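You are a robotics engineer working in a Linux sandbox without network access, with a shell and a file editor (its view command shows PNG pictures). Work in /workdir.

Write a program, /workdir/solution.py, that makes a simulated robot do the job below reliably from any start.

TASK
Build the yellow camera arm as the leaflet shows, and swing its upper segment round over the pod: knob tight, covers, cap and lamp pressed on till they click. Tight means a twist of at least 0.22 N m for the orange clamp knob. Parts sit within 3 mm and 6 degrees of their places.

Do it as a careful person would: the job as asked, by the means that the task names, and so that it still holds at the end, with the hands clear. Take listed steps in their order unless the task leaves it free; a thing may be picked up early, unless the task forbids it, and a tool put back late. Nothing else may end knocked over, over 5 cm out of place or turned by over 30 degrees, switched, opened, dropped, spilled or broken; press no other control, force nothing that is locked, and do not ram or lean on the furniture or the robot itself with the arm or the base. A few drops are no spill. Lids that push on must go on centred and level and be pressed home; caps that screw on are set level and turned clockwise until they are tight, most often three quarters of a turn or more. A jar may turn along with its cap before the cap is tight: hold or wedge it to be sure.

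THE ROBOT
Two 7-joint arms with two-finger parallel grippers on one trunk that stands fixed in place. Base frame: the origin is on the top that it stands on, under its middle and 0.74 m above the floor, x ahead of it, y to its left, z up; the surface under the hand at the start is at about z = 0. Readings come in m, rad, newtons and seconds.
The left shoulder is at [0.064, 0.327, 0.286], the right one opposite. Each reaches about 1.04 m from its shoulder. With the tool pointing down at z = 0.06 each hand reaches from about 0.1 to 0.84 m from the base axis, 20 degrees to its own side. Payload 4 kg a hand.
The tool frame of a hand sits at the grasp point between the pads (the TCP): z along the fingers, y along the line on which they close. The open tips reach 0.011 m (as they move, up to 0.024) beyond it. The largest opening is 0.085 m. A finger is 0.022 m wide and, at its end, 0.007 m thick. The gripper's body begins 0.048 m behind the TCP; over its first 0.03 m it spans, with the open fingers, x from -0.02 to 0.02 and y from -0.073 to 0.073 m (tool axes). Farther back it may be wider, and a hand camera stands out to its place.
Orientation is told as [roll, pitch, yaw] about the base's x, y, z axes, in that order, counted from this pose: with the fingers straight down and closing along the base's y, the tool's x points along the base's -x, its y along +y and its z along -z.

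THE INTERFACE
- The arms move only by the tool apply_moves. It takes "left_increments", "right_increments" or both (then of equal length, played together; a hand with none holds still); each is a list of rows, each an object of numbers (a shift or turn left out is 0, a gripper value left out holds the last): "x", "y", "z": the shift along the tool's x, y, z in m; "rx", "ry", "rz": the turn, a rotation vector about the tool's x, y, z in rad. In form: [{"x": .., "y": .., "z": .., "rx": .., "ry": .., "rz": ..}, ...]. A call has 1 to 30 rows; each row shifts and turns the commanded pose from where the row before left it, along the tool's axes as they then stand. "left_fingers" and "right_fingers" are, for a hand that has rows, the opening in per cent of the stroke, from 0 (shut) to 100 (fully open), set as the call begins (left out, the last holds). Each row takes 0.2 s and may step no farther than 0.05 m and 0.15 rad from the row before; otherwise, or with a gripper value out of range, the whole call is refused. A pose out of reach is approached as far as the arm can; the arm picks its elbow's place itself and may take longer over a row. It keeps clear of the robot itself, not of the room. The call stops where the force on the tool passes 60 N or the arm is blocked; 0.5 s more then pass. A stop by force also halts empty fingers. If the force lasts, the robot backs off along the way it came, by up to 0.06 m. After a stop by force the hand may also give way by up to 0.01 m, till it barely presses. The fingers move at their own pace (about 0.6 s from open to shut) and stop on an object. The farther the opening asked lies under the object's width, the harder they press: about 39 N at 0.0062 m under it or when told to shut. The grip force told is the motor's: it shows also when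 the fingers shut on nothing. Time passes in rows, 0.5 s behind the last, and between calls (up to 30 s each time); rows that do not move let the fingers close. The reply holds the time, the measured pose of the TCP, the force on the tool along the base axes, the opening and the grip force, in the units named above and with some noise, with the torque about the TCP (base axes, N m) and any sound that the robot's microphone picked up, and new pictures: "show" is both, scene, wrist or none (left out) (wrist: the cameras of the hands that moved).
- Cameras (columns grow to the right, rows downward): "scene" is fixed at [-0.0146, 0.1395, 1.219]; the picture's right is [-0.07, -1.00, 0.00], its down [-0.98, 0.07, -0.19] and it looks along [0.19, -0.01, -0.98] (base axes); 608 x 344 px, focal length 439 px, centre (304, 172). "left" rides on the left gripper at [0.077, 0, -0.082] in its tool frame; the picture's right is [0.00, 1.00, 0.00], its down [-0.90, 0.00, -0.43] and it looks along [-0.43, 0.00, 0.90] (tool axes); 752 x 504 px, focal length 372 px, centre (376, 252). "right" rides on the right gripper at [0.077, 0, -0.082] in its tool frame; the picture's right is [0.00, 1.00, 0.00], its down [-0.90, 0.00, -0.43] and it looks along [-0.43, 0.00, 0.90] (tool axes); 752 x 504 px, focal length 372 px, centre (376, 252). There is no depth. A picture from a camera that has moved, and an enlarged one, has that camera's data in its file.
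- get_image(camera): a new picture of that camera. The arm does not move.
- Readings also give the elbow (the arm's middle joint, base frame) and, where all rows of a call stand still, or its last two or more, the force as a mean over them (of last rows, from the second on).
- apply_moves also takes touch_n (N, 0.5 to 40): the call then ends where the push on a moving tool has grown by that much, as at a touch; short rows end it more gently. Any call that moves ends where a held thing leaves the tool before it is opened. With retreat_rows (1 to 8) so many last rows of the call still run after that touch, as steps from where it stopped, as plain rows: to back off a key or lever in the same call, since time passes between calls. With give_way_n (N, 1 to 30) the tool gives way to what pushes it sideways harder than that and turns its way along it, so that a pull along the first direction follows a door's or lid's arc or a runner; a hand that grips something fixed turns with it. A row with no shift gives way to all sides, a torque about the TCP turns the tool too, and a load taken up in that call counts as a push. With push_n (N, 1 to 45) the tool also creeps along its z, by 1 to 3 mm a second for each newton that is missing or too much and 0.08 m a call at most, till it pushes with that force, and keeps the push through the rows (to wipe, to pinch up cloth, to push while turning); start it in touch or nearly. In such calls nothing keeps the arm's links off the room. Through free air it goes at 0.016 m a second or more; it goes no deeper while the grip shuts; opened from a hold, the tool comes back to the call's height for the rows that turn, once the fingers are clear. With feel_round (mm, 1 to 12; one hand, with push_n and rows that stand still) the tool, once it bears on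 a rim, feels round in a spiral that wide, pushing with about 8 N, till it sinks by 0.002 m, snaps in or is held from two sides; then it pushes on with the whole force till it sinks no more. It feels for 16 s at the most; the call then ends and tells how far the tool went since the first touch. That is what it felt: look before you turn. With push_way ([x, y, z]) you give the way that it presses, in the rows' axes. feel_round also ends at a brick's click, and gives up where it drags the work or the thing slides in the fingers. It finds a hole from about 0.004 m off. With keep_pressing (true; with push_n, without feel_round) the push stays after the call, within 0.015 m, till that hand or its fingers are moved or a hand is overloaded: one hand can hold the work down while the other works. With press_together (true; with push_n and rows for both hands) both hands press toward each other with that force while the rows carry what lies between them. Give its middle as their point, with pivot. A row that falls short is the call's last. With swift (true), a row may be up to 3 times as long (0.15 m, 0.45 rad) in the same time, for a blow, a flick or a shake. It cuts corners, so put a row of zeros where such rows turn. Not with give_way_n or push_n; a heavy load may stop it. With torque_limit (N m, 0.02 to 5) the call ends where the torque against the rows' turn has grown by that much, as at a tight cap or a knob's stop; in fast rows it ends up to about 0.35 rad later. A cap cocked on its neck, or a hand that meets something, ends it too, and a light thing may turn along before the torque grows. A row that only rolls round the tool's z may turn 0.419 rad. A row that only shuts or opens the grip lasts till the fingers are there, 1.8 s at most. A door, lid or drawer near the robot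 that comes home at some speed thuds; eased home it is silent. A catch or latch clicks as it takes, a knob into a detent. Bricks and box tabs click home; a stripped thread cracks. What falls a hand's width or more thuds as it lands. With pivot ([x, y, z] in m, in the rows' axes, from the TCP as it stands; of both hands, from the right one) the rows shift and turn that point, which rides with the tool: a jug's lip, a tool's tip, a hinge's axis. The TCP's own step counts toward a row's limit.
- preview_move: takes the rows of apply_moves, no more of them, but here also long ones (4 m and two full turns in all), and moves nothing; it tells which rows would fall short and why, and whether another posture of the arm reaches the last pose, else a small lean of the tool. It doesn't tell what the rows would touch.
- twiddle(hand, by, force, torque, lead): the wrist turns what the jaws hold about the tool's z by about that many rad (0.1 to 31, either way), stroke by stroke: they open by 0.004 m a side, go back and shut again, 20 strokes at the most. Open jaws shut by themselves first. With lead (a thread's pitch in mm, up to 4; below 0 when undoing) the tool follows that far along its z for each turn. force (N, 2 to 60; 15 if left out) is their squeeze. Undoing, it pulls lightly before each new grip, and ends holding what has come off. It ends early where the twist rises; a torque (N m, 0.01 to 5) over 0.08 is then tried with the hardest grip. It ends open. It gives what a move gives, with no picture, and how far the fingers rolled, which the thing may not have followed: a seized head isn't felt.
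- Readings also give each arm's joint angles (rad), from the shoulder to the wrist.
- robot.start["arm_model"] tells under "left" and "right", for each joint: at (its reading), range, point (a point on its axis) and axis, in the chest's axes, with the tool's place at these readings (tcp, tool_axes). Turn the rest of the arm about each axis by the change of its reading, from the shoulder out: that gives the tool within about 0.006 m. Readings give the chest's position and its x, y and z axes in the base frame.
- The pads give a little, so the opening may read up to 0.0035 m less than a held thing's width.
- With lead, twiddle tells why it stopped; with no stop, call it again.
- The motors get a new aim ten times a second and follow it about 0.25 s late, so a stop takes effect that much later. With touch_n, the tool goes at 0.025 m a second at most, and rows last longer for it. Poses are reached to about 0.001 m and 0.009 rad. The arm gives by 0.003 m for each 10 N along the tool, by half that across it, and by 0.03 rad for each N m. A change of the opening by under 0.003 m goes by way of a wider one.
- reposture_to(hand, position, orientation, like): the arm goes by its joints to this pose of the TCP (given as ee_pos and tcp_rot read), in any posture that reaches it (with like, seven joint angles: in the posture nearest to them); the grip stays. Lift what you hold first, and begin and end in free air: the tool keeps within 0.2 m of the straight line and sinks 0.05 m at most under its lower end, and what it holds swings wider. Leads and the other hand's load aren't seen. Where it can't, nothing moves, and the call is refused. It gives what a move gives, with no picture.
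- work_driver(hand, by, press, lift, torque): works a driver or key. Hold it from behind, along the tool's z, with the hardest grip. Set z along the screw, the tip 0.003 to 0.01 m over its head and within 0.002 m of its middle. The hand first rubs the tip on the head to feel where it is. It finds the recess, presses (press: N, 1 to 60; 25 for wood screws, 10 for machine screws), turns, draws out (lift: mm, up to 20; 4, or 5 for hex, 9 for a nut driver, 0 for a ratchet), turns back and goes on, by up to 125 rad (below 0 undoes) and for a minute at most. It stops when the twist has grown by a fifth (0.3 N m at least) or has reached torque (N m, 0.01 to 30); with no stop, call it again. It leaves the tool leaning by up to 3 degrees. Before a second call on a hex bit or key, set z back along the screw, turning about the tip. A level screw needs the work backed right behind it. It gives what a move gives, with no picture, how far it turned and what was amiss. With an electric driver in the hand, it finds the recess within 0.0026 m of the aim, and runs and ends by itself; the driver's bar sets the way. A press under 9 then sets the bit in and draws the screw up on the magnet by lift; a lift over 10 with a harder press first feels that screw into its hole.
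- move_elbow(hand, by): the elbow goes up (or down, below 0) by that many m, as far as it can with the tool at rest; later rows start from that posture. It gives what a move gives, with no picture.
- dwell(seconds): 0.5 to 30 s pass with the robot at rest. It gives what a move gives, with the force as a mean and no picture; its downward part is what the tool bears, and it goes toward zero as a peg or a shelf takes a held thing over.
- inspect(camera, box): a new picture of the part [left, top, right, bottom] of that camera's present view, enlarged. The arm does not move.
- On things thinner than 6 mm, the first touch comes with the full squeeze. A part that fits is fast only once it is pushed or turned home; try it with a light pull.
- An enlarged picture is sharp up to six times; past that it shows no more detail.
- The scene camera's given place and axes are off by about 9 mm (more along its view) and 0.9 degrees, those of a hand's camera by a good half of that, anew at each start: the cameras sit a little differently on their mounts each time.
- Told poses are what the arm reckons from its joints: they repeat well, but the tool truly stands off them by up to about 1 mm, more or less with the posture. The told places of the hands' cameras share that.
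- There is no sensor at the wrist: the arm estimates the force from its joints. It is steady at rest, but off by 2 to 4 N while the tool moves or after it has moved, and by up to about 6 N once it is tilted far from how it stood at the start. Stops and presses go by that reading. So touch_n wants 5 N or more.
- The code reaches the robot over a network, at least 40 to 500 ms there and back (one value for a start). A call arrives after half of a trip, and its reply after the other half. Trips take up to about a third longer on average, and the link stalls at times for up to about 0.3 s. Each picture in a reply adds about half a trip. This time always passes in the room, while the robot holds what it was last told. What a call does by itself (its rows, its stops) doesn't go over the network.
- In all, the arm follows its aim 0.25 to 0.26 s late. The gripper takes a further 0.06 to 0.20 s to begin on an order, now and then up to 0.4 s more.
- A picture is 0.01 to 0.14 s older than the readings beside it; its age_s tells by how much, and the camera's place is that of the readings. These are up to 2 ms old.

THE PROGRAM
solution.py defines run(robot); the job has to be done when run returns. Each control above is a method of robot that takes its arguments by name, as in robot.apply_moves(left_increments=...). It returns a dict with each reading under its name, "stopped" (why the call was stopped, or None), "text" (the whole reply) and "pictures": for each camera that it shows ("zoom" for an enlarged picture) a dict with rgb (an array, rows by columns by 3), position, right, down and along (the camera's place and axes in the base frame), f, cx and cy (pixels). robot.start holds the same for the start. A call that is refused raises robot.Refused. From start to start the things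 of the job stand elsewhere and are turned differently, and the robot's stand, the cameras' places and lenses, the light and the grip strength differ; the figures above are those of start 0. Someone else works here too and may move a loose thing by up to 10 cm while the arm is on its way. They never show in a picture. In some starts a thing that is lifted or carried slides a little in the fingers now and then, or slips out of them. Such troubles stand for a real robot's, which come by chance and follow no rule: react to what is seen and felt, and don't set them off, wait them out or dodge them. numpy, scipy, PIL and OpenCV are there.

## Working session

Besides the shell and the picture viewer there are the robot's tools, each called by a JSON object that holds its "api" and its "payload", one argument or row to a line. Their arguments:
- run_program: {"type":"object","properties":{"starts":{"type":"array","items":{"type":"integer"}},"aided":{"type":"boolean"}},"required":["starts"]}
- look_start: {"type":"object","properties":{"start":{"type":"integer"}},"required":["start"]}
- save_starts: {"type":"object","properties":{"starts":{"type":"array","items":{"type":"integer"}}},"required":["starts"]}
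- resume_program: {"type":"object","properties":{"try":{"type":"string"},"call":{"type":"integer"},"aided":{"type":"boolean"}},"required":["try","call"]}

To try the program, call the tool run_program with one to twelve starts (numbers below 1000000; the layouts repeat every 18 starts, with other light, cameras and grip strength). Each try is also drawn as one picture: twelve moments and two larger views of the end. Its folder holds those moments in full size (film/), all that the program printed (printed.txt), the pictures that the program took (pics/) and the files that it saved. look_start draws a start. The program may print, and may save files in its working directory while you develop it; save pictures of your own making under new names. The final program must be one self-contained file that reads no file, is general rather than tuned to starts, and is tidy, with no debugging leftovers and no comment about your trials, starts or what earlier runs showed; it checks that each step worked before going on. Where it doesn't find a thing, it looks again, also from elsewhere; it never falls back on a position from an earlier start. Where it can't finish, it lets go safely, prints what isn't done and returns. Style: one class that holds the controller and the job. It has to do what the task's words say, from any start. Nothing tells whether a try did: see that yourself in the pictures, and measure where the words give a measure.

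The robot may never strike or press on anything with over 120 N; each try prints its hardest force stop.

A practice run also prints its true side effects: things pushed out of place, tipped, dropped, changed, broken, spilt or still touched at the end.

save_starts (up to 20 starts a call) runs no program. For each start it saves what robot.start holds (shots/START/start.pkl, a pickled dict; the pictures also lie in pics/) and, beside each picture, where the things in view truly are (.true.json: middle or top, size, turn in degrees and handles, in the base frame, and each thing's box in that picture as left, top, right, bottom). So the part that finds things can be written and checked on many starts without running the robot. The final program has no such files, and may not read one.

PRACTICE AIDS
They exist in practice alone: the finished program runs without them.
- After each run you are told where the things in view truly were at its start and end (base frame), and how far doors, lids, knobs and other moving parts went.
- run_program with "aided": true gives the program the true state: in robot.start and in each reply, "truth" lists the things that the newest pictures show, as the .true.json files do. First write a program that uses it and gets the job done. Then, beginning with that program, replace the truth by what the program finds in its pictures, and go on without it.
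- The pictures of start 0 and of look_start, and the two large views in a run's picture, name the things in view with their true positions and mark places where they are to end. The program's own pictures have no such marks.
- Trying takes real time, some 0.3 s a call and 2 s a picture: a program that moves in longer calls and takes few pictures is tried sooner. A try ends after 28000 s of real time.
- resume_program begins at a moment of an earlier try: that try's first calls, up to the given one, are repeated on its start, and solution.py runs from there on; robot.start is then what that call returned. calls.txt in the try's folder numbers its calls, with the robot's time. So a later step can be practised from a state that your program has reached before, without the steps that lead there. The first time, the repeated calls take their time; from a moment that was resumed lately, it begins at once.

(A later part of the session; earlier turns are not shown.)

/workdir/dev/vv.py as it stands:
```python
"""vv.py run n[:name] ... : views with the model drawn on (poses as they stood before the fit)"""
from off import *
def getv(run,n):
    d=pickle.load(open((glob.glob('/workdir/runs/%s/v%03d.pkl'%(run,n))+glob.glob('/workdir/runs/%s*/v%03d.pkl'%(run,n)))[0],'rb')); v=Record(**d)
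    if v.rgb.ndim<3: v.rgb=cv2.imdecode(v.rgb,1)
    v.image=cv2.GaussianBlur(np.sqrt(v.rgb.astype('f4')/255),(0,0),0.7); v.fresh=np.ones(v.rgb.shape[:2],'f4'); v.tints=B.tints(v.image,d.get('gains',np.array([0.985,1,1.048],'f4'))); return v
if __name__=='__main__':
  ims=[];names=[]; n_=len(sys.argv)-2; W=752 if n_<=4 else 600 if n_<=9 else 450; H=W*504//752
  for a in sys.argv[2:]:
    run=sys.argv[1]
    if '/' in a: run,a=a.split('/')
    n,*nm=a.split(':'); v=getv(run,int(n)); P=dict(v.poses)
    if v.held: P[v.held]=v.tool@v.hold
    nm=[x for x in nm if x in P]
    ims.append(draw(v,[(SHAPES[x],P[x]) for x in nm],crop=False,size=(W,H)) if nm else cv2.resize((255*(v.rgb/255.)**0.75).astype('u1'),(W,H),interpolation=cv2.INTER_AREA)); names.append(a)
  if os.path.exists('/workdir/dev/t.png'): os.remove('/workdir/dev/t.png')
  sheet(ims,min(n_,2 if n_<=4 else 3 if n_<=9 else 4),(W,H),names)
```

```bash
cd /workdir/dev; cat src/10_head.py; cat src/60_handling.py
```

```text
"""Builds the yellow camera arm of the leaflet with two arms and their hand cameras.

Poses are 4 x 4 matrices; shapes are written in mm and kept in m. The rig is the base plate with its
post: its frame stands on the bench under the post, x away from the label and y towards the lug.
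"""
import functools
import itertools
from types import SimpleNamespace as Record

import cv2
import numpy as np
from scipy.fft import fft2, ifft2, next_fast_len
from scipy.optimize import minimize
from scipy.spatial.transform import Rotation

MM = 0.001
DEG = np.pi / 180
GRAIN = 0.2 * MM
inv = np.linalg.inv
norm = np.linalg.norm


def shift(x=0.0, y=0.0, z=0.0):
    offset = np.stack(np.broadcast_arrays(x, y, z), -1)
    pose = np.tile(np.eye(4), offset.shape[:-1] + (1, 1))
    pose[..., :3, 3] = offset
    return pose


def turn(axis, angle):
    i, j = {'x': (1, 2), 'y': (2, 0), 'z': (0, 1)}[axis]
    pose = np.tile(np.eye(4), np.shape(angle) + (1, 1))
    pose[..., i, i] = pose[..., j, j] = np.cos(angle)
    pose[..., j, i] = np.sin(angle)
    pose[..., i, j] = -np.sin(angle)
    return pose


def motion(step):
    """The pose for a shift and a rotation vector."""
    step = np.asarray(step, float)
    pose = shift(*np.moveaxis(step[..., :3], -1, 0))
    pose[..., :3, :3] = Rotation.from_rotvec(step[..., 3:]).as_matrix()
    return pose


def step_of(pose):
    """The shift and the rotation vector of a pose."""
    return np.concatenate([pose[..., :3, 3], Rotation.from_matrix(pose[..., :3, :3]).as_rotvec()], -1)


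def carry(pose, points):
    return points @ np.swapaxes(pose[..., :3, :3], -1, -2) + pose[..., None, :3, 3]


def heading(vector):
    return np.arctan2(vector[..., 1], vector[..., 0])


def fingertip(width):
    """How far the fingertips reach beyond the TCP at this opening."""
    return np.sqrt(0.0575 ** 2 - (width / 2 - 0.0055) ** 2) - 0.033


def solid(profile, at=(0, 0), core=(0, 0), taper=0.0, hollow=False):
    """A profile of (radius, height) pairs, anticlockwise, swept round a rectangle of half sides `core`.

    Along x the radius grows by `taper` for each unit of length. A hollow solid is cut out of those before it.
    """
    profile = np.reshape(profile, (-1, 2)) * MM
    (radius, high), low = profile.max(0), profile[:, 1].min()
    section = np.zeros((int((high - low) / GRAIN) + 2, int(radius / GRAIN) + 3), np.uint8)
    cv2.fillPoly(section, [np.round((profile - (0, low)) / GRAIN).astype(int)], 1)
    return Record(profile=profile, at=np.array([*at, 0]) * MM, core=np.array(core) * MM, taper=taper, hollow=hollow,
                  radius=radius, low=low, high=high, section=section > 0)


def block(radius, low, high, bore=0, **where):
    return solid((bore, low, radius, low, radius, high, bore, high), **where)


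DOWN = turn('x', np.pi)
FULLY_OPEN = 0.085
LENS = shift(0.077, 0, -0.082) @ turn('y', -25.5 * DEG) @ turn('z', 90 * DEG)

# Balls (x, y, z, radius) round the gripper: those of a finger count from its tip's inner edge.
FINGER_BALLS = MM * np.array([
    (7.5, 3.5, -3.5, 3.5), (2.5, 3.5, -3.5, 3.5), (4.5, 7, -12, 7), (4.5, 7, -21, 7), (4.5, 7, -31, 7),
    (5, 16, -42, 9), (13, 8, -45, 7), (7, 26, -51, 9), (7, 26, -64, 11)])
HAND_BALLS = MM * np.array([
    (0, 0, -69, 21), (0, 28, -72, 22), (0, -28, -72, 22), (0, 55, -76, 19), (0, -55, -76, 19),
    (0, 0, -112, 43), (0, 0, -150, 49), (84, 0, -100, 23), (55, 0, -115, 22), (60, 25, -155, 30),
    (60, -25, -155, 30), (-40, 0, -102, 26)])
# Boxes that hide things from the hand camera: two corners, counted from a fingertip's inner edge.
GRIPPER_BOXES = MM * np.array([((-12, -0.5, -39), (12, 8, 1)), ((-9, 0, -45), (9, 15, -4)),
                               ((-20, -4, -120), (20, 35, -37)), ((-20, -50, -120), (20, 60, -56))])
RAY_STEPS = MM * np.concatenate([[1, 2], np.arange(3.5, 40, 2.5), np.arange(42, 130, 6)])
# Balls along the arm: from joint, to joint, share of the way, radius with a margin.
LINK_BALLS = np.array([
    (1, 3, 0.45, 0.065), (1, 3, 0.62, 0.065), (1, 3, 0.8, 0.07), (3, 5, 0, 0.09), (3, 5, 0.25, 0.07),
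    (3, 5, 0.5, 0.06), (3, 5, 0.75, 0.065), (5, 7, 0, 0.075), (5, 7, 0.18, 0.062), (5, 7, 0.35, 0.055)])
# How far each joint swings the hand, and the scatter and the range of a trip's way points.
JOINT_WEIGHTS = np.array([1, 1.3, 1, 1, 0.5, 0.6, 0.25])
TRAVEL_SCATTER = np.array([0.3, 0.35, 0, 0.35, 0.3, 0.35, 1])
TRAVEL_RANGE = np.array([(-2.8, -0.4, -1, 0.6, -2, 0.4, -2.7), (2.8, 1.3, 1, 2.35, 2, 1.9, 2.7)])
# The robot's camera mast as rods: one end, other end, radius.
MAST = (((0, 0, 0), (0, 0, 0.045), 0.058), ((0, 0, 0), (0, 0, 0.12), 0.028),
        ((-0.125, 0, 0.1), (0.095, 0, 0.1), 0.027), ((0, 0, 0.1), (-0.19, 0, 0.78), 0.028),
        ((-0.19, 0, 0.75), (-0.15, 0, 1.05), 0.07))

    # ---- Choosing grasps

    @staticmethod
    def bounds(name, pose):
        """The corners of the box round a part."""
        low = np.min([s.at + (*-s.core - s.radius, s.low) for s in SHAPES[name]], 0)
        high = np.max([s.at + (*s.core + s.radius, s.high) for s in SHAPES[name]], 0)
        return carry(pose, np.stack(np.meshgrid(*zip(low, high)), -1).reshape(-1, 3))

    @staticmethod
    def lowest(name, pose):
        """The height of a part's lowest point."""
        up = pose[2, :3]
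        return pose[2, 3] + min(up @ s.at - abs(up[:2]) @ s.core + (s.profile @ (-norm(up[:2]), up[2])).min()
                                for s in SHAPES[name] if not s.hollow)

    def on_side(self, name):
        """Whether this is the yellow arm, lying so that the fingers have to close across both its segments."""
        return name == 'arm' and abs(self.poses[name][2, 1]) > 0.7

    def grasps(self, name, tilt, direct):
        """Tool poses that take a part from where it is, with the pads square to it."""
        pose, spec = self.poses[name], PARTS[name]
        drop = 0.0035 + 0.0075 * (np.cos(tilt) + abs(np.sin(tilt)))
        places = [spec.along] if direct else spec.along + np.unique(np.linspace(-0.7, 0.7, 5) * SHAPES[name][0].core[0])
        upright = pose[2, 2] > 0.7
        middles = (pose @ shift(places, 0, spec.tips if upright else spec.pinch))[:, None, :3, 3]
        deepest = self.lowest(name, pose) + 0.0015
        rise = drop if upright else np.maximum(deepest + drop - middles[..., 2], 0.008 * (name == 'arm'))
        count = 2 if self.lies(pose) else max(len(spec.turns), 2 - direct)
        turns = turn('z', np.arange(count) * 2 * np.pi / count)
        lines = (pose @ turn('x', self.on_side(name) * np.pi / 2) @ turns)[:, :3, 1]
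        frames = turn('z', heading(lines) - np.pi / 2) @ turn('x', np.arcsin(lines[:, 2]))
        slopes = np.arctan((frames[:, :, 2] @ pose[:, 0]) / (frames[:, :, 0] @ pose[:, 0])) if name == 'arm' else 0
        tools = frames @ turn('y', -slopes) @ shift(z=rise) @ DOWN @ turn('y', tilt)
        return (shift(*np.moveaxis(middles, -1, 0)) @ tools @ shift(z=0.011 - fingertip(spec.width))).reshape(-1, 4, 4)

    def skewed(self, tools, yaw, roll, opening, floor):
        """Tool poses turned about the upright and rolled sideways at the TCP, and kept above a floor."""
        level = shift(*tools[:, :3, 3].T) @ turn('z', heading(tools[:, :, 1]))
        tools = level @ turn('z', yaw) @ turn('y', roll) @ inv(level) @ tools
        balls = self.hand_balls(opening)
        bottoms = (carry(tools, balls[:, :3])[..., 2] - balls[:, 3]).min(1)
        return shift(z=np.maximum(floor + 0.0005 - bottoms, 0)) @ tools

    @staticmethod
    def leans_in_reach(name, hold):
        """The leans at which a part can be set down from this hold, before hand or camera meet the bench."""
        leans = np.array(LEANS.get(name, (0,)) + TIPPING.get(name, ()) + TUMBLES.get(name, ())) * DEG
        leans = np.concatenate([leans, -leans])
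        tilts = np.arctan2(hold[0, 2], -hold[2, 2]) + leans
        return leans[(tilts < 62 * DEG) & (tilts > -53 * DEG)]

    def hold_cost(self, name, hold, direct):
        """A hold is barred where the part meets the palm, and poor where it can't be set down nearly upright."""
        balls = self.load_balls(name, hold)[:, None]
        if np.any(norm(balls[..., :3] - HAND_BALLS[:, :3], axis=-1) < balls[..., 3] + HAND_BALLS[:, 3]):
            return np.inf
        lean = 0 if direct else min(abs(self.leans_in_reach(name, hold)), default=np.inf)
        return lean * (10 if name in TUMBLES else 1)

    def rate(self, arm, ways, width, skip):
        """Postures along ways (rows of poses that begin in the tightest place), and what each way costs."""
        q, slack = self.inverse(arm, ways.reshape(-1, 4, 4))
        q, slack = q.reshape(*ways.shape[:2], 7), slack.reshape(ways.shape[:2]).min(1)
        costs = np.full(len(ways), np.inf)
        usable = (slack > 0.06) & (abs(np.diff(q, axis=1)).max((1, 2)) < 1.2)
        if usable.any():
            clear = self.clearance(arm, q[usable].reshape(-1, 7), width, skip=skip, ahead=True)
            clear = clear.reshape(-1, ways.shape[1])
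            tight = np.clip(1 - clear[:, 1:].min(1) / 0.009, 0, None)
            strain = np.maximum(0.22 - slack[usable], 0)
            costs[usable] = np.where(clear.min(1) > -0.0003, 6 * tight ** 2 + 8 * strain, np.inf)
        return q, costs + 0.05 * norm(q[:, -1] - arm.q, axis=1) + 4 * np.maximum(q[:, 0, 0] - 1.6, 0) + 0.3 * arm.parked

    @staticmethod
    def cheapest(options):
        return min((option for option in options if option.cost < np.inf), key=lambda option: option.cost, default=None)

    @staticmethod
    def pick_ways(tools):
        """For each grasp the poses back along the fingers to where the hand looks, and the one that lifts."""
        back = tools[:, None] @ shift(z=[0, -0.008, -0.03, -0.075])
        return np.concatenate([back, shift(z=0.06) @ tools[:, None]], 1)

    def best_place(self, arm, name, hold):
        """The cheapest way down to a part's place; it ends above and aside, where the camera sees past the part."""
        spec, options = PARTS[name], []
        tools = shift(z=spec.drop) @ self.poses[spec.base] @ spec.place @ spec.turns @ inv(hold)
        away = self.poses['rig'][:3, 0] if name == 'arm' else tools[:, :3, 0] * (1, 1, 0)
        square = abs(hold[1, 2]) < 0.2 and (name != 'knob' or hold[2, 2] < -0.98)
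        ends = ((-0.08, 0.035), (0.08, 0.035), (0, 0.035)) if name == 'arm' else ((-0.02, 0.035), (-0.02, 0.075))
        for aside, high in ends:
            heights = np.array([0, 0, 0.5, 1, 1]) * (spec.entry - spec.drop) + (0, 0.008, 0.004, 0.01, high)
            ways = shift(z=heights) @ tools[:, None]
            ways[:, -1, :3, 3] += aside * away
            q, costs = self.rate(arm, ways, spec.width + 0.008, {name})
            shut = self.clearance(arm, q[:, 0], spec.width, None, {name}, ahead=True)
            room = self.clearance(arm, q[:, -1], spec.width, self.load_balls(name, hold), {name}, ahead=True)
            usable = (shut > -0.0015) & (room > 0.004) & square
            costs += 3 * (1 + tools[:, 2, 2]) + np.where(usable, len(options), np.inf)
            options.append(Record(cost=costs.min(), way=ways[costs.argmin()], q=q[costs.argmin()]))
            if options[-1].cost < 1 + len(options):
                break
        return min(options, key=lambda option: option.cost)

    def plan(self, name, direct, skew=(0, 0)):
        """The cheapest way for a hand to take a part: `direct` to its place, or to set it down in a better way.

        The more tries have failed, the more the choice is left to chance, so that they are not just repeated.
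        """
        pose, width, options = self.poses[name], PARTS[name].width + 0.01 * self.on_side(name), []
        opening = min(width / np.cos(skew[0]) + 0.022 * abs(np.tan(skew[0])) + 0.014, FULLY_OPEN)
        for tilt in TILTS[:3 if name == 'arm' else 8 - direct]:
            tools = self.grasps(name, tilt, direct)
            holds = inv(tools) @ pose
            ways = self.pick_ways(self.skewed(tools, *skew, opening, self.lowest(name, pose)))
            offsets = carry(inv(holds), np.zeros(3))[:, 0, 0] - PARTS[name].along
            drags = 1.2 * offsets * (name == 'arm') * (abs(offsets) > 0.02)
            ways[:, -1, :2, 3] += np.outer(drags, pose[:2, 0])
            drawbacks = 2 * np.arccos(np.clip(-tools[:, 2, 2], -1, 1)) + 30 * abs(offsets)
            if name != 'arm':
                drawbacks += [self.hold_cost(name, hold, direct) for hold in holds]
            for arm in self.arms:
                q, costs = self.rate(arm, ways, opening, {name})
                costs += drawbacks + self.random.uniform(0, max(0, len(self.failures) - 1), len(costs))
                for i in np.argsort(costs)[:1 if len(ways) > 2 else 2]:
                    if costs[i] < min([np.inf] + [option.cost for option in options]):
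                        cost = costs[i] + (self.best_place(arm, name, holds[i]).cost if direct else 0)
                        options.append(Record(arm=arm, way=ways[i], q=q[i], cost=cost, hold=holds[i], opening=opening,
                                              direct=direct, drag=drags[i]))
        return self.cheapest(options)

    def free_spot(self, arm):
        """A way to set the held part down on the mat, if possible such that it can be taken to its place next.

        An overturned yellow arm is let go on its edge, from where it tips a quarter turn towards upright.
        """
        name, count = arm.held, 6000
        if name == 'arm':
            roll = np.arctan2(-arm.hold[2, 1], -arm.hold[2, 2])
            rests = turn('x', [roll - np.clip(roll, -53 * DEG, 53 * DEG)])
        else:
            leans = [*self.leans_in_reach(name, arm.hold)] or [0]
            rests = turn('y', leans) @ turn('z', np.pi / 2 - heading(arm.hold[1]))
        rests = [shift(z=-self.lowest(name, rest)) @ rest for rest in rests]
        spots = self.poses['rig'] @ shift(*self.random.uniform(*MAT, (count, 2)).T)
        poses = spots @ turn('z', self.random.uniform(-np.pi, np.pi, count)) @ self.random.choice(rests, count)
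        balls = self.load_balls(name, np.eye(4))
        centres = carry(poses, balls[:, :3])
        room = (self.thing_distance(arm, centres, (), True) - balls[:, 3]).min(1)
        spots = carry(inv(self.poses['rig']), centres)[..., :2]
        on_mat = np.all((spots > MAT[0] + balls[:, 3:]) & (spots < MAT[1] - balls[:, 3:]), (1, 2))
        room = np.minimum(room, 0.04) * on_mat
        poses = poses[np.argsort(-room, kind='stable')[:min(900, np.sum(room > 0.015))]]
        opening = max(PARTS[name].width, arm.width) + 0.014
        ways = self.pick_ways(self.skewed(poses @ inv(arm.hold), 0, 0, opening, 0))
        q, costs = self.rate(arm, ways, opening, ())
        costs += 200 * ((ways[:, 0] @ arm.hold)[:, 2, 3] - poses[:, 2, 3])
        costs += 3 * (1 + ways[:, 0, 2, 2]) + 10 * np.arccos(np.clip(poses[:, 2, 2], -1, 1)) * (name in TUMBLES)
        options = []
        for i in np.argsort(costs + self.random.uniform(0, 2, len(costs)))[:min(200, np.sum(costs < np.inf))]:
< truncated lines 273-280 >
...options)

    # ---- Handling parts

    @staticmethod
    def abreast(arm, pose):
        """A pose raised or lowered to the tool's present height."""
        return shift(z=arm.pose[2, 3] - pose[2, 3]) @ pose

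    def set_fingers(self, arm, opening):
        return self.play(arm, [np.zeros(6)], opening=opening)

    def confirm(self, view, name, spread):
        """Corrects the pose of a loose part from a close view, and returns the correction."""
        found = self.refit(view, name, self.poses[name], spread)
        if found.support < 0.33:
            raise self.failure(name, 'is not where it was seen')
        sunk = max(0, -self.lowest(name, found.pose))
        sight = view.pose[:3, 3] - self.bounds(name, found.pose).mean(0)
        move = shift(*sight * sunk / sight[2]) @ found.move
        self.poses[name] = move @ self.poses[name]
        return move

    def examine(self, name):
        """Finds a loose part, looks closely if it lies or may have fallen, and returns the doubt about its pose."""
        if name in self.loose and not self.search(name):
            raise RuntimeError(f'the {name} is not in sight')
        if self.askew(name):
            self.look_closely(self.best_sightings()[name])
        if self.askew(name):
            return ARM_ASKEW if name == 'arm' else PART_ASKEW
        corners = self.bounds(name, self.poses[name])
        tumbled = name in TUMBLES and name in self.last_seen and not self.at_place(name)
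        view = None
        if tumbled or self.lies(self.poses[name]) or self.at_place(name):
            view = self.view_at(corners.mean(0), 0.24, corners + 0.3 * (corners - corners.mean(0)))
        if view and self.at_place(name):
            self.confirm(view, name, (0.002, 0.002, 0.003, 0, 0, 0.03 * PARTS[name].oblong))
        if view and tumbled:
            self.poses[name] = self.likeliest_rest(view, name, self.poses[name])
        if not self.lies(self.poses[name]):
            return 0.003, 0.003, 0, 0, 0, 0.03 * PARTS[name].oblong
        if not view:
            return 0.003, 0.003, 0.003, 0, 0.06, 0.05
        self.confirm(view, name, (0.003, 0.003, 0.003, 0, 0.06, 0.05))
        return 0.001, 0.001, 0.003, 0, 0.06, 0.02

    def hover(self, spot, width, moves, skip):
        """Plans moves of the fingertips from a spot, takes the best hand to the last one, and returns the plan."""
        tilts, yaws = (grid.ravel() for grid in np.meshgrid(TILTS[:3], np.arange(0, 360, 30) * DEG))
        tips = spot @ shift(z=0.011 * abs(np.sin(tilts))) @ turn('z', yaws) @ DOWN @ turn('y', tilts)
        ways, options = moves @ tips[:, None] @ shift(z=-fingertip(width)), []
        for arm in self.arms:
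            q, costs = self.rate(arm, ways, width, skip)
            costs += 5 * abs(tilts)
            options.append(Record(arm=arm, cost=costs.min(), way=ways[costs.argmin()], q=q[costs.argmin()]))
        plan = self.cheapest(options)
        if plan:
            self.travel(plan.arm, plan.q[-1])
            self.set_fingers(plan.arm, width)
        return plan

    def draw_out(self, name):
        """Bears down on a part on the bench that has no room round it for a grip, and draws it into the open."""
        pose, spec = self.poses[name], PARTS[name]
        balls, drags = self.load_balls(name, pose), turn('z', np.arange(0, 360, 15) * DEG)[:, :3, 0] * 0.04
        moved = balls[:, :3] + drags[:, None]
        room = self.thing_distance(self.arms[0], moved, {name}, True)
        room = np.minimum(room, self.room_distance(moved + (0, 0, 0.05))) - balls[:, 3]
        drag, middle = shift(*drags[room.min(1).argmax()]), carry(pose, np.array([spec.along, 0, spec.pinch]))[0]
        top = shift(*middle[:2], -self.lowest(name, DOWN @ pose))
        moves = np.array([shift(z=0.002), drag @ shift(z=0.005), shift(z=0.015), shift(z=0.06)])
        plan = self.lowest(name, pose) < 0.02 and self.hover(top, 0.006, moves, {name})
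        if plan:
            arm = plan.arm
            self.glide(arm, plan.way[2], pace=0.015)
            self.glide(arm, shift(z=middle[2] - top[2, 3] - 0.004) @ plan.way[0], pace=0.003, touch_n=6)
            self.glide(arm, drag @ arm.pose, pace=0.004, push_n=6, push_way=(-arm.pose[2, :3]).tolist())
            self.glide(arm, shift(z=0.06) @ arm.pose, pace=0.015)

    def fetch(self, name, spread):
        """Takes a loose part; returns the arm, which notes how often it may try the part's place.

        Where the yellow arm can't be gripped in its middle, it is not lifted but drawn along the bench.
        """
        spec = PARTS[name]
        plan = self.plan(name, True) or next(filter(None, (self.plan(name, False, skew) for skew in SKEWS)), None)
        if plan is None:
            self.draw_out(name)
            raise self.failure(name, 'was out of reach')
        arm = plan.arm
        self.set_fingers(arm, plan.opening)
        self.travel(arm, plan.q[3])
        tool = self.confirm(self.look(arm, self.bounds(name, self.poses[name])), name, spread) @ plan.way[0]
        self.glide(arm, tool @ shift(z=-0.02))
        self.glide(arm, tool, pace=0.006, touch_n=8)
        if norm(arm.pose[:3, 3] - tool[:3, 3]) < 0.004:
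            self.set_fingers(arm, spec.shut_to)
        if arm.grip < 1 or not spec.width - 0.004 < arm.width < plan.opening - 0.01:
            self.set_fingers(arm, plan.opening)
            self.glide(arm, plan.way[3], pace=0.02)
            raise self.failure(name, 'was missed')
        arm.held, arm.hold = name, inv(arm.pose) @ tool @ plan.hold
        arm.hold[1, 3] -= carry(arm.hold, np.array([spec.along, 0, spec.pinch]))[0, 1]
        arm.tries, self.heard = 2 * plan.direct, ''
        self.forget(name)
        if plan.drag:
            self.glide(arm, shift(z=0.002) @ self.abreast(arm, plan.way[-1]), pace=0.005, touch_n=15)
            self.let_go(arm, shift(z=0.06) @ arm.pose)
            self.lose(name)
            return None
        self.glide(arm, shift(z=0.06) @ arm.pose, pace=0.02)
        return arm

    def check_hold(self, arm, view):
        """Measures how the held part sits in the fingers; returns how far that is from what was thought."""
        pose, pads = arm.pose @ arm.hold, arm.pose @ shift(z=0.012)
        spread, wide = (0.0015, 0.0007, 0.001, 0.004, 0.03, 0.004), (0.005, 0.0007, 0.005, 0, 0.15, 0)
        found = self.follow_up(view, arm.held, pose, spread, wide, pads)
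        if found.support > 0.35:
            arm.hold = inv(arm.pose) @ found.pose
        return norm(self.bounds(arm.held, arm.pose @ arm.hold) - self.bounds(arm.held, pose), axis=1).max()

    def let_go(self, arm, *way):
        """Opens the fingers and draws the hand back through these poses; the part is taken to stay as it is."""
        name, arm.held = arm.held, None
        self.poses[name] = arm.pose @ arm.hold
        self.set_fingers(arm, max(PARTS[name].width, arm.width) + 0.01)
        self.glide(arm, *way, pace=0.015)

    def set_down(self, arm):
        """Puts the held part on a free spot of the mat."""
        name = arm.held
        self.check_hold(arm, self.look(arm, self.bounds(name, arm.pose @ arm.hold)))
        spot = self.free_spot(arm)
        if spot is None:
            raise RuntimeError(f'there is no spot to set the {name} down')
        self.travel(arm, spot.q[-1])
        self.glide(arm, shift(z=0.015) @ spot.way[0], pace=0.02)
        self.glide(arm, shift(z=-0.002) @ spot.way[0], pace=0.003, touch_n=6)
        self.let_go(arm, spot.way[3 if name == 'arm' else 4])
        self.lose(name)

    def push(self, arm, force, **options):
        self.troubled |= 'feel_round' in options
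        return self.play(arm, [np.zeros(6)] * 8, push_n=force, push_way=(-arm.pose[2, :3]).tolist(), **options)

    def seat(self, arm, tool):
        """Lowers the held part till the tool has this pose, by feel if need be; returns the height that is left.

        Each new touch starts from where the last one left the hand, so the part slides down a chamfer. The
        yellow arm is held far from its bore and would bind on the post, unless its elbow end is kept up.
        """
        name, spec = arm.held, PARTS[arm.held]
        entry, aim = spec.entry - spec.drop, tool
        for first in (True, False, False, False):
            bore = aim @ arm.hold @ shift(BORE)
            aim = bore @ turn('y', 1.1 * DEG * (name == 'arm')) @ inv(bore) @ aim
            if first:
                self.glide(arm, self.abreast(arm, aim), shift(z=entry + 0.006) @ aim, pace=0.015)
            self.glide(arm, self.abreast(arm, aim), shift(z=0 if spec.drop else -0.003) @ aim, pace=0.003, touch_n=10)
            gap = (arm.pose @ inv(tool) @ bore)[2, 3] - bore[2, 3] if name == 'arm' else arm.pose[2, 3] - tool[2, 3]
            if gap < spec.proud + 0.002:
                return gap
            aim = shift(z=-gap) @ arm.pose
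        if name != 'arm':
            self.push(arm, 15, feel_round=3)
            gap = arm.pose[2, 3] - tool[2, 3]
        return gap

    def click_home(self, arm):
        """Pushes harder and harder till the click is heard; a held cover that doesn't give is felt into its slot."""
        pushes = [dict(force=13), dict(force=17)]
        if arm.held is None:
            pushes += [dict(force=22), dict(force=28)]
        elif PARTS[arm.held].oblong:
            pushes += [dict(force=22, feel_round=2.5)]
        for options in pushes:
            if 'snap' not in self.heard:
                self.push(arm, **options)
        return 'snap' in self.heard

    def press(self, name, goal):
        """Presses a part that stands proud of its place home with the fingertips; returns the hand."""
        spec, (along, height, width) = PARTS[name], PRESS_SPOTS[name]
        moves = shift(z=np.array([0.003, 0.012, spec.entry + 0.01, spec.entry + 0.04]))
        plan = self.hover(goal @ shift(along, 0, height), width, moves, {name, 'lower', 'upper'})
        if plan is None:
            raise RuntimeError(f'no hand can press on the {name}')
        arm, self.troubled = plan.arm, True
        self.glide(arm, shift(z=self.poses[name][2, 3] - goal[2, 3]) @ plan.way[1], pace=0.01)
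        self.glide(arm, shift(z=-0.006) @ plan.way[0], pace=0.003, touch_n=10)
        clicked = name not in CLICKING or self.click_home(arm)
        for force in (20, 35):
            if name not in CLICKING and arm.pose[2, 3] > plan.way[0][2, 3] - 0.001:
                self.push(arm, force)
        self.glide(arm, plan.way[-1], pace=0.015)
        self.set_fingers(arm, spec.width + 0.01)
        if not clicked:
            raise self.failure(name, 'did not click')
        return arm

    def put(self, arm):
        """Takes the held part over its place, measures both there, and puts it in."""
        name, spec = arm.held, PARTS[arm.held]
        for _ in range(3):
            place = self.best_place(arm, name, arm.hold)
            if place.cost == np.inf:
                raise RuntimeError(f'the {name} sits badly in the fingers')
            self.travel(arm, place.q[-1])
            goal = shift(z=-spec.drop) @ place.way[0] @ arm.hold
            mouth = shift(*carry(goal, np.array([BORE * (name == 'arm'), 0, spec.entry]))[0])
            points = np.vstack([self.bounds(name, arm.pose @ arm.hold), self.bounds(name, goal), mouth[:3, 3]])
            view = self.look(arm, points)
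            if self.check_hold(arm, view) < 0.006:
                break
        before = self.poses[spec.base]
        spread, wide = (0.002, 0.002, 0.0007, 0, 0, 0.003), (0.005, 0.005, 0, 0, 0, 0.015)
        base = self.follow_up(view, spec.base, before, spread, wide, mouth, 0.09)
        if base.support > 0.4:
            self.poses[spec.base], goal = base.pose, base.pose @ inv(before) @ goal
        gap = self.seat(arm, shift(z=spec.drop) @ goal @ inv(arm.hold))
        above = shift(z=place.way[-1, 2, 3] - arm.pose[2, 3]) @ arm.pose
        if gap > (0.04 if name == 'arm' else spec.proud + 0.003):
            self.glide(arm, above, pace=0.01)
            raise RuntimeError(f'the {name} did not go in')
        home = self.click_home(arm) if name in CLICKING else gap < spec.proud + 0.003
        if name == 'knob':
            self.poses[name], arm.held = arm.pose @ arm.hold, None
            self.tighten(arm, goal, spec.proud)
        else:
            self.let_go(arm, above, place.way[-1])
        self.check_place(arm if home else self.press(name, goal), name, goal)

    def check_place(self, arm, name, goal):
        """Makes sure that a part sits in its place; looks from elsewhere if the hand that put it there can't tell.

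        Where no hand has felt it go in, the picture has to be more convincing.
        """
        corners = self.bounds(name, goal)
        self.poses[name] = goal
        for distance in (0, 0.17, 0.24)[arm is None:]:
            view = self.view_at(corners.mean(0), distance, corners) if distance else self.look(arm, corners)
            found = view and self.refit(view, name, goal, (0.001, 0.001, 0.003, 0, 0, 0.01 * PARTS[name].oblong))
            if found and found.support > (0.42 if arm else 0.55) and abs(found.step[2]) < 0.004:
                self.poses[name] = shift(z=-found.step[2]) @ found.pose
                return
        raise self.failure(name, 'does not show in its place')

    def tighten(self, arm, goal, height):
        """Screws the knob down from this height in strokes, where the hand has room to turn, till it bears the twist.

        Where it binds long before the end of its thread, it is gripped level anew and tried again.
        """
        name = 'knob'
        grip = shift(*goal[:3, 3]) @ shift(z=PARTS[name].tips + fingertip(PARTS[name].width))
        tool = grip @ turn('z', heading(arm.pose[:, 0])) @ DOWN
        self.set_fingers(arm, 0.056)
        rolls = np.arange(-60, 61) / 10
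        q, slack = self.inverse(arm, tool @ turn('z', rolls))
        barred = np.nonzero((slack < 0.1) | (self.clearance(arm, q, arm.width, skip={name}) < 0.003))[0]
        first, last = rolls[max([0, *barred[barred < 60] + 1])], rolls[min([120, *barred[barred > 60] - 1])]
        stroke = np.clip(last - first - 0.6, 0.5, 2.4)
        first, roll, turned, stops = (first + last - stroke) / 2, 0.0, 0.0, 0
        for _ in range(int(90 / stroke)):
            lifted = shift(z=max(0.001, height - turned * PITCH / (2 * np.pi))) @ tool
            self.glide(arm, *lifted @ turn('z', np.linspace(roll, first, 3)[1:]))
            reply = self.call('twiddle', hand=arm.side, by=float(stroke), force=20, torque=0.32, lead=PITCH / MM)
            roll, turned = first + stroke, turned + reply.get('fingers rolled', 0)
            stops = stops + 1 if reply['stopped'] else 0
            if stops >= (1 if turned > 25 else 4):
                break
        self.set_fingers(arm, 0.056)
        self.glide(arm, shift(z=0.06) @ arm.pose, pace=0.015)
        if 'torque' not in str(reply['stopped']):
            raise self.failure(name, 'did not get tight')
```

```bash
cd /workdir; cat runs/046_start243/printed.txt; wc -l runs/046_start243/calls.txt; ls runs/046_start243/pics | wc -l; cut -c1-170 runs/046_start243/calls.txt | sed -n 1,260p
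```

```text
The camera arm is built.
380 runs/046_start243/calls.txt
106
1 9.7 s reposture_to
2 12.5 s apply_moves
3 13.8 s dwell
4 14.3 s get_image
5 18.6 s apply_moves
6 20.1 s dwell
7 20.4 s get_image
8 25.8 s apply_moves
9 27.1 s dwell
10 27.4 s get_image
11 35.1 s apply_moves
12 38.3 s reposture_to
13 41.3 s reposture_to
14 42.6 s dwell
15 42.9 s get_image
16 48.4 s apply_moves
17 49.7 s dwell
18 50.0 s get_image
19 53.9 s apply_moves
20 56.2 s apply_moves
21 57.5 s dwell
22 57.8 s inspect
23 59.3 s apply_moves
24 61.0 s apply_moves
25 62.2 s apply_moves
26 63.8 s apply_moves
27 65.1 s apply_moves
28 68.1 s apply_moves
29 69.3 s apply_moves
30 70.7 s dwell
31 71.0 s inspect
32 72.9 s apply_moves
33 75.3 s apply_moves
34 77.0 s apply_moves
35 79.0 s apply_moves
36 80.4 s dwell
37 80.8 s inspect
38 83.2 s apply_moves
39 84.5 s apply_moves
40 88.0 s reposture_to
41 91.4 s reposture_to
42 98.5 s apply_moves
43 99.9 s apply_moves
44 101.2 s dwell
45 101.6 s inspect
46 103.1 s apply_moves
47 104.7 s apply_moves
48 106.5 s apply_moves
49 107.9 s apply_moves
50 111.6 s apply_moves
51 112.8 s apply_moves
52 114.2 s dwell
53 114.5 s inspect
54 116.7 s apply_moves
55 122.8 s apply_moves
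56 125.3 s apply_moves
57 127.9 s apply_moves
58 129.3 s dwell
59 129.6 s inspect
60 131.1 s apply_moves
61 137.4 s apply_moves
62 144.6 s reposture_to
63 151.6 s reposture_to
64 153.1 s apply_moves
65 154.4 s dwell
66 154.7 s inspect
67 156.2 s apply_moves
68 157.8 s apply_moves
69 159.6 s apply_moves
70 161.2 s apply_moves
71 162.5 s apply_moves
72 166.3 s apply_moves
73 167.6 s dwell
74 167.9 s inspect
75 170.7 s apply_moves
76 177.6 s apply_moves
77 179.2 s apply_moves
78 182.8 s apply_moves
79 184.2 s dwell
80 184.5 s inspect
81 188.9 s reposture_to
82 192.9 s reposture_to
83 195.7 s reposture_to
84 198.3 s reposture_to
85 207.3 s reposture_to
86 209.9 s apply_moves
87 211.4 s apply_moves
88 212.7 s dwell
89 213.0 s inspect
90 214.8 s apply_moves
91 224.2 s reposture_to
92 225.5 s dwell
93 225.8 s inspect
94 227.4 s apply_moves
95 229.1 s apply_moves
96 230.5 s apply_moves
97 232.3 s apply_moves
98 235.9 s apply_moves
99 237.4 s apply_moves
100 239.0 s apply_moves
101 242.7 s apply_moves
102 246.1 s apply_moves
103 247.4 s dwell
104 247.7 s inspect
105 249.4 s apply_moves
106 253.8 s apply_moves
107 255.9 s apply_moves
108 258.1 s apply_moves
109 259.6 s dwell
110 259.9 s inspect
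111 261.6 s apply_moves
112 262.9 s apply_moves
113 266.8 s apply_moves
114 268.1 s dwell
115 268.5 s inspect
116 270.5 s apply_moves
117 271.9 s apply_moves
118 277.8 s apply_moves
119 279.1 s apply_moves
120 280.7 s apply_moves
121 281.8 s apply_moves
122 283.0 s apply_moves
123 284.3 s dwell
124 284.7 s inspect
125 286.6 s apply_moves
126 288.0 s apply_moves
127 289.6 s apply_moves
128 290.9 s apply_moves
129 292.6 s apply_moves
130 293.6 s apply_moves
131 294.8 s apply_moves
132 296.1 s dwell
133 296.4 s inspect
134 298.4 s apply_moves
135 299.8 s apply_moves
136 301.5 s apply_moves
137 302.8 s apply_moves
138 304.2 s apply_moves
139 305.3 s apply_moves
140 306.3 s apply_moves
141 307.6 s dwell
142 308.0 s inspect
143 309.6 s apply_moves
144 315.8 s apply_moves
145 317.3 s apply_moves
146 320.6 s reposture_to
147 323.8 s reposture_to
148 327.0 s reposture_to
149 330.4 s reposture_to
150 331.6 s apply_moves
151 333.0 s dwell
152 333.4 s inspect
153 334.8 s apply_moves
154 336.4 s apply_moves
155 337.7 s apply_moves
156 339.1 s apply_moves
157 340.4 s apply_moves
158 343.8 s apply_moves
159 345.1 s dwell
160 345.5 s inspect
161 348.3 s apply_moves
162 351.8 s apply_moves
163 353.6 s apply_moves
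164 355.7 s apply_moves
165 357.0 s dwell
166 357.3 s inspect
167 358.8 s apply_moves
168 360.9 s apply_moves
169 362.3 s dwell
170 362.6 s inspect
171 364.6 s apply_moves
172 366.4 s apply_moves
173 370.4 s apply_moves
174 372.4 s apply_moves
175 373.8 s dwell
176 374.1 s inspect
177 375.6 s apply_moves
178 377.2 s apply_moves
179 379.1 s apply_moves
180 381.1 s apply_moves
181 382.5 s apply_moves
182 385.4 s apply_moves
183 386.7 s apply_moves
184 388.1 s dwell
185 388.4 s inspect
186 391.1 s apply_moves
187 393.9 s apply_moves
188 395.4 s apply_moves
189 397.0 s apply_moves
190 405.7 s twiddle
191 410.2 s apply_moves
192 418.9 s twiddle
193 423.4 s apply_moves
194 432.1 s twiddle
195 436.5 s apply_moves
196 445.2 s twiddle
197 449.7 s apply_moves
198 458.4 s twiddle
199 462.9 s apply_moves
200 471.7 s twiddle
201 476.1 s apply_moves
202 484.8 s twiddle
203 489.3 s apply_moves
204 498.0 s twiddle
205 502.4 s apply_moves
206 511.1 s twiddle
207 515.6 s apply_moves
208 524.3 s twiddle
209 528.7 s apply_moves
210 537.5 s twiddle
211 541.9 s apply_moves
212 550.6 s twiddle
213 555.1 s apply_moves
214 563.8 s twiddle
215 568.2 s apply_moves
216 577.0 s twiddle
217 581.5 s apply_moves
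218 590.5 s twiddle
219 595.0 s apply_moves
220 603.7 s twiddle
221 608.2 s apply_moves
222 620.6 s twiddle
223 621.6 s apply_moves
224 623.6 s apply_moves
225 624.9 s dwell
226 625.3 s inspect
227 626.9 s apply_moves
228 629.4 s reposture_to
229 632.1 s reposture_to
230 636.2 s reposture_to
231 643.2 s apply_moves
232 644.6 s dwell
233 644.9 s inspect
234 646.4 s apply_moves
235 648.0 s apply_moves
236 650.0 s apply_moves
237 651.7 s apply_moves
238 653.2 s apply_moves
239 655.2 s apply_moves
240 656.5 s dwell
241 656.9 s inspect
242 658.7 s apply_moves
243 661.0 s apply_moves
244 663.4 s apply_moves
245 665.3 s apply_moves
246 667.1 s apply_moves
247 668.5 s dwell
248 668.9 s inspect
249 670.4 s apply_moves
250 676.8 s apply_moves
251 683.7 s apply_moves
252 685.1 s apply_moves
253 686.5 s dwell
254 686.8 s inspect
255 688.3 s apply_moves
256 690.0 s apply_moves
257 691.4 s apply_moves
258 692.9 s apply_moves
259 696.6 s reposture_to
260 697.9 s dwell
```

View /workdir/runs/046_start243/film.png

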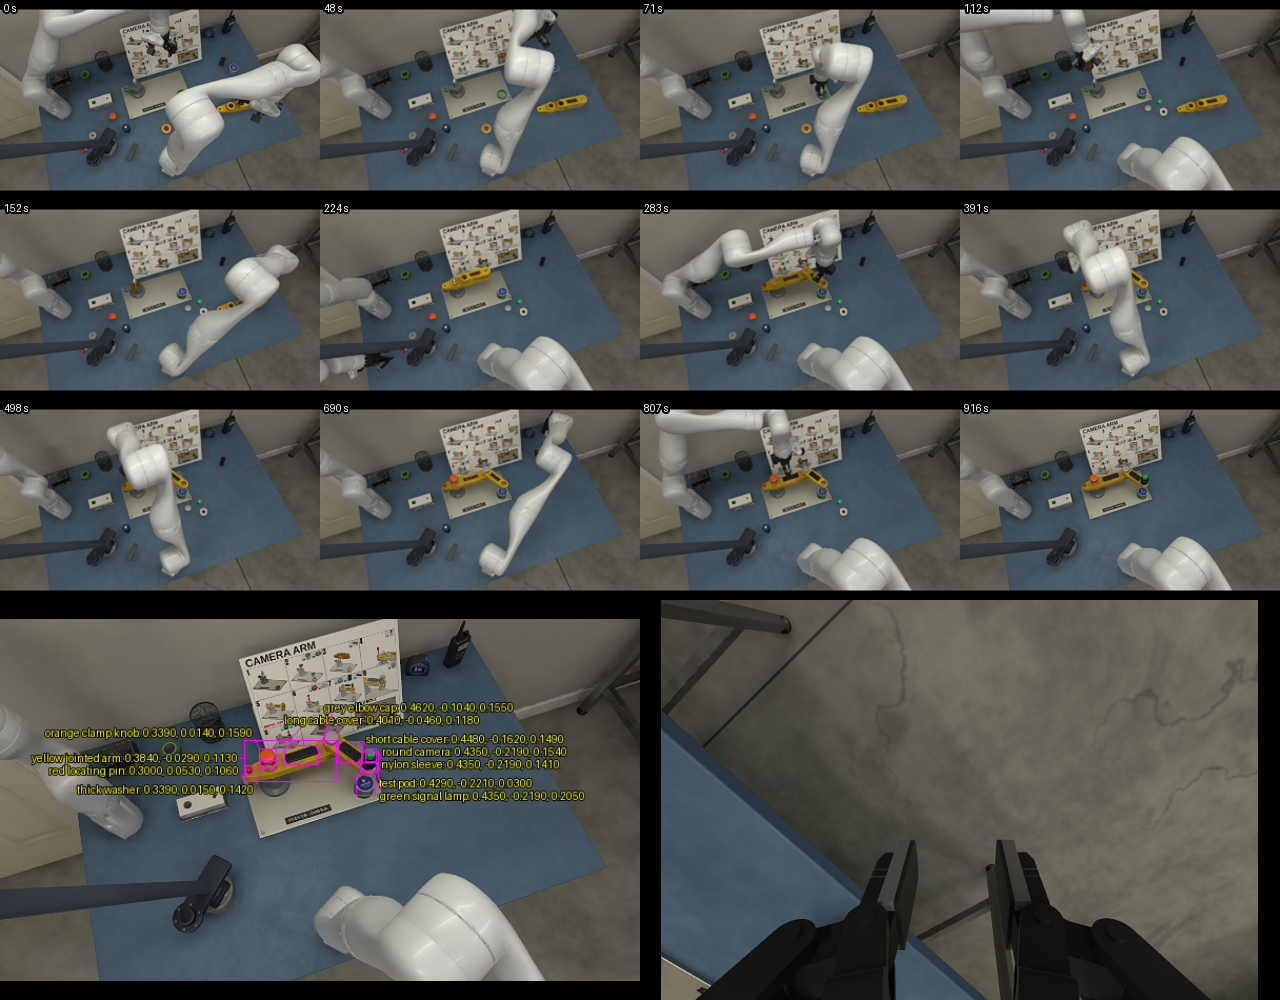

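```bash
cd /workdir/dev; cat cw.py; cat build.py; cat t_j.py; cat common.py; ls ../runs/046_start243/pics | tr '\n' ' '
```

```text
"""state and views of a clean run (needs save_starts of that start)"""
from vv import *
import json
def cam(j):
    T=shift(*j['position']); R=np.transpose([j['right'],j['down'],j['along']]); T[:3,:3]=Rotation.from_matrix(R).as_matrix(); return T
def world(run):
    s=int(run.split('start')[1]); b=CameraArmBuilder(Fake(s)); b.run_=run
    b.told={a.side:inv(a.pose)@cam(b.robot.start['pictures'][a.side]) for a in b.arms}
    for a in b.arms: a.first_view=b.view_of(a,b.robot.start['pictures'][a.side]); b.calibrate(a,a.first_view); b.balance(a,a.first_view)
    return b
def pic(b,name,side=None,width=0.085):
    side=side or name.split('_')[1]; arm=b.arms[side=='right']
    j=json.load(open('/workdir/runs/%s/pics/%s.json'%(b.run_,name))); j['rgb']=cv2.imread('/workdir/runs/%s/pics/%s.png'%(b.run_,name))[...,::-1].copy()
    return b.view_of(Record(pose=cam(j)@inv(b.told[side]),lens=arm.lens,width=width,gains=arm.gains),j)
def surveyed(run,n=6):
    f='/tmp/w_%s.pkl'%run; b=world(run)
    if os.path.exists(f): b.poses,b.sightings=pickle.load(open(f,'rb')); return b
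    names=[os.path.basename(x)[:-4] for x in sorted(glob.glob('/workdir/runs/%s/pics/0[0-3]*[t].png'%run))]
    vs=[pic(b,x) for x in names]
    any(b.spot_rig(v) for v in vs)
    for v in vs: b.notice(v)
    pickle.dump((b.poses,b.sightings),open(f,'wb')); return b
def assemble(b,upto):
    for n in STEPS[:STEPS.index(upto)]:
        if n=='swing': b.poses['upper']=b.poses['lower']@turn('z',SWING); continue
        if n in b.poses: b.forget(n)
        b.loose.discard(n); b.poses[n]=b.place_of(n)
        if n=='arm': b.poses['lower']=b.poses['upper']=b.poses.pop('arm')
    b.lose(upto)
def lean(p): return np.arccos(np.clip(p[2,2],-1,1))/DEG
"""build.py [devfile]: joins dev/src/*.py (and a dev tail) into solution.py; the plain join goes to dev/core.py"""
import glob,sys
src=''.join(open(f).read() for f in sorted(glob.glob('/workdir/dev/src/*.py')))
open('/workdir/dev/core.py','w').write(src)
if len(sys.argv)>1 and sys.argv[1]=='core': sys.exit()
tail=''.join('\n\n'+open(f).read() for f in sys.argv[1:])
open('/workdir/solution.py','w').write(src+tail)
def run(robot):
    b=Dev(Spy(robot))
    try: b.run()
    except Exception as e:
        print('FAILED',repr(e)); b.log(traceback.format_exc())
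    b.log('CPU %.0f'%time.process_time())
import pickle, time, os, traceback, builtins
NAMES={'bronze thrust ring':'ring','yellow jointed arm':'arm','red locating pin':'pin','test pod':'pod','thick washer':'washer','nylon sleeve':'sleeve','round camera':'camera','orange clamp knob':'knob','long cable cover':'long','short cable cover':'short','grey elbow cap':'cap','green signal lamp':'lamp','parts holder':'holder','camera arm upper segment':'upper'}
class Spy:
    """keeps the newest truth"""
    def __init__(s,r): s.r=r; s.truth={}; s.n=0
    def __getattr__(s,k):
        f=getattr(s.r,k)
        if not callable(f) or k=='Refused': return f
        def g(**a):
            x=f(**a); s.n+=1
            if k in('inspect','get_image'): s.truth={NAMES[t['name']]:t for t in x.get('truth') or [] if t['name'] in NAMES}
            return x
        return g
def print(*a,**k):
    builtins.print(*a,**k)
    with open('log.txt','a') as f:
        builtins.print('%6.1f'%getattr(Dev,'now',0),'PRINT',*a,file=f)
        import sys
        if sys.exc_info()[0] not in (None,RuntimeError): f.write(traceback.format_exc())
def r1(x,n=1): return np.round(np.asarray(x,float),n).tolist()
class Dev(CameraArmBuilder):
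    """Logs calls, keeps pictures."""
    def log(self,*a):
        with open('log.txt','a') as f: builtins.print('%6.1f'%getattr(Dev,'now',0),*a,file=f)
    def note(self,r):
        Dev.now=r['time']; self.last=r; return super().note(r)
    def call(self,control,**k):
        try: return super().call(control,**k)
        except self.robot.Refused as e:
            self.log('REFUSED',control,str(e)[:300],k.get('hand'),r1(self.arms[k.get('hand')=='right'].q,2),r1(k.get('like',0),2),r1(k.get('position',0),3)); self.last=None; raise
        finally:
            r=self.last
            if r is not None and control!='dwell':
                side=k.get('hand') or ('left' if 'left_increments' in k else 'right')
                arm=self.arms[side=='right']
                known=('time','left_','right_','chest','left joints','right joints')
                extra=[l for l in r['text'].split('\n') if l and not l.startswith(known)]
                opts={a:(len(b) if a.endswith('increments') else r1(b,2) if not isinstance(b,(str,bool)) else b) for a,b in k.items() if a not in('like','position','orientation','hand','push_way')}
                self.log(' #%d'%self.robot.n,control[:5],side[0],' '.join('%s=%s'%(a.replace(side+'_','')[:9],b) for a,b in opts.items()),'p',r1(arm.pose[:3,3]*1000),'w%.1f'%(arm.width*1000),'g%.0f'%r[side+'_gripper_force'],'F',r[side+'_ft_force'],('q',r1(arm.q,2)) if control=='twiddle' else '','STOP' if r['stopped'] else '',' | '.join(e[:260] for e in extra if not e.startswith(('pic','Pic','scene','truth'))))
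    def look(self,arm,points=None):
        v=super().look(arm,points); self.nv=getattr(self,'nv',0)+1
        d=dict(vars(v)); d.pop('image'); d.pop('fresh'); d.pop('tints'); d.update(gains=arm.gains,poses=dict(self.poses),held=arm.held,hold=arm.hold,side=arm.side,width=arm.width,lens=arm.lens,truth=self.robot.truth)
        d['rgb']=cv2.imencode('.jpg',v.rgb,[cv2.IMWRITE_JPEG_QUALITY,97,cv2.IMWRITE_JPEG_SAMPLING_FACTOR,cv2.IMWRITE_JPEG_SAMPLING_FACTOR_444])[1]
        pickle.dump(d,open('v%03d.pkl'%self.nv,'wb')); self.log('VIEW',self.nv,arm.side,'zoom %.1f'%(v.f/372)); return v
    quiet=False
    def likeliest_rest(self,view,name,pose):
        q,self.quiet=self.quiet,True
        try: return super().likeliest_rest(view,name,pose)
        finally: self.quiet=q
    def hunt(self,view,name):
        q,self.quiet=self.quiet,True
        try: return super().hunt(view,name)
        finally: self.quiet=q
    def refit(self,view,name,pose,spread,frame=None,within=1.0):
        r=super().refit(view,name,pose,spread,frame,within)
        if self.quiet: return r
        t=self.robot.truth.get(name); e=''
        if t and name not in('upper',):
            c=carry(r.pose,np.array([0.107*(name=='arm'),0,t['size'][2]/2]))[0]; e='err %s tilt %s'%(r1((c-t['centre'])*1000),t['tilt'])
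        self.log('   fit',name,r1(r.step*np.repeat([1000,1/DEG],3)),'sup %.2f n %d'%(r.support,r.count),e); return r
    def mount(self,name):
        self.log('=====',name,'#%d'%self.robot.n); self.save(); return super().mount(name)
    def swing(self):
        self.log('=====','swing','#%d'%self.robot.n); self.save(); ok=super().swing(); self.log('SWING',ok,r1(np.array(self.swing_way()[1:])/DEG,2)); return ok
    def save(self):
        d={k:v for k,v in vars(self).items() if k not in('robot','last','troubles')}
        d['arms']=[Record(**{**vars(a),'first_view':Record(f=a.first_view.f,centre=a.first_view.centre,rgb=np.zeros((504,752,0)))}) for a in self.arms]
        pickle.dump(d,open('state%d.pkl'%self.robot.n,'wb'))
    def plan(self,name,direct,skew=(0,0)):
        p=super().plan(name,direct,skew)
        if (p or direct) and not any(a.held for a in self.arms): self.log('PLAN',name,direct,r1(np.array(skew)/DEG),'lean %.0f'%(np.arccos(np.clip(self.poses[name][2,2],-1,1))/DEG),p and (p.arm.side,r1(p.cost),r1(np.arccos(-p.way[0][2,2])/DEG)))
        return p
    def seat(self,arm,tool):
        ok=super().seat(arm,tool); self.log('SEAT',arm.held,r1(ok*1000),r1((arm.pose-tool)[:3,3]*1000),'tilt %.0f'%(np.arccos(-tool[2,2])/DEG)); return ok
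    def lose(self,name):
        self.log('LOSE',name); super().lose(name)
    def notice(self,view):
        super().notice(view); self.log('SEEN',' '.join('%s%d%s'%(n[:4],100*e.score,'@%.0f'%(np.arccos(max(-1,e.pose[2,2]))/DEG) if e.pose[2,2]<0.9 else '') for n,e in self.best_sightings().items()))

def resumed(robot,runs,steps=1):
    """runs: list of (run, call); picks the one whose time matches"""
    import glob
    for run,call in runs:
        d=pickle.load(open('/workdir/runs/%s/state%d.pkl'%(run,call),'rb'))
        if all(abs(a.q-robot.start[a.side+'_joint angles']).max()<0.02 for a in d['arms']): break
    else: raise SystemExit('no state')
    b=Dev.__new__(Dev); b.__dict__.update(d); b.robot=Spy(robot); b.robot.n=call; b.troubles=(RuntimeError,ValueError,robot.Refused); b.note(robot.start); b.failures=[]
    if 'to_do' not in d:
        nm=[l.split()[2] for l in open('/workdir/runs/%s/log.txt'%run) if ' ===== ' in l and l.split()[3]=='#%d'%call][0]
        b.to_do=list(STEPS[STEPS.index(nm):])
    b.to_do=b.to_do[:steps]
    return b
000_left.json 000_left.png 000_right.json 000_right.png 000_scene.json 000_scene.png 005_left.json 005_left.png 009_left.json 009_left.png 013_left.json 013_left.png 020_right.json 020_right.png 024_right.json 024_right.png 029_zoom.json 029_zoom.png 041_zoom.json 041_zoom.png 048_zoom.json 048_zoom.png 059_zoom.json 059_zoom.png 069_zoom.json 069_zoom.png 077_zoom.json 077_zoom.png 086_zoom.json 086_zoom.png 095_zoom.json 095_zoom.png 103_zoom.json 103_zoom.png 114_zoom.json 114_zoom.png 119_zoom.json 119_zoom.png 131_zoom.json 131_zoom.png 138_zoom.json 138_zoom.png 144_zoom.json 144_zoom.png 154_zoom.json 154_zoom.png 163_zoom.json 163_zoom.png 173_zoom.json 173_zoom.png 185_zoom.json 185_zoom.png 193_zoom.json 193_zoom.png 200_zoom.json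 200_zoom.png 204_zoom.json 204_zoom.png 211_zoom.json 211_zoom.png 220_zoom.json 220_zoom.png 270_zoom.json 270_zoom.png 277_zoom.json 277_zoom.png 286_zoom.json 286_zoom.png 293_zoom.json 293_zoom.png 299_zoom.json 299_zoom.png 307_zoom.json 307_zoom.png 323_zoom.json 323_zoom.png 327_zoom.json 327_zoom.png 336_zoom.json 336_zoom.png 345_zoom.json 345_zoom.png 353_zoom.json 353_zoom.png 361_zoom.json 361_zoom.png 367_zoom.json 367_zoom.png 373_zoom.json 373_zoom.png 381_zoom.json 381_zoom.png 387_zoom.json 387_zoom.png 391_zoom.json 391_zoom.png 399_zoom.json 399_zoom.png 405_zoom.json 405_zoom.png 412_zoom.json 412_zoom.png 421_zoom.json 421_zoom.png 429_zoom.json 429_zoom.png 
```

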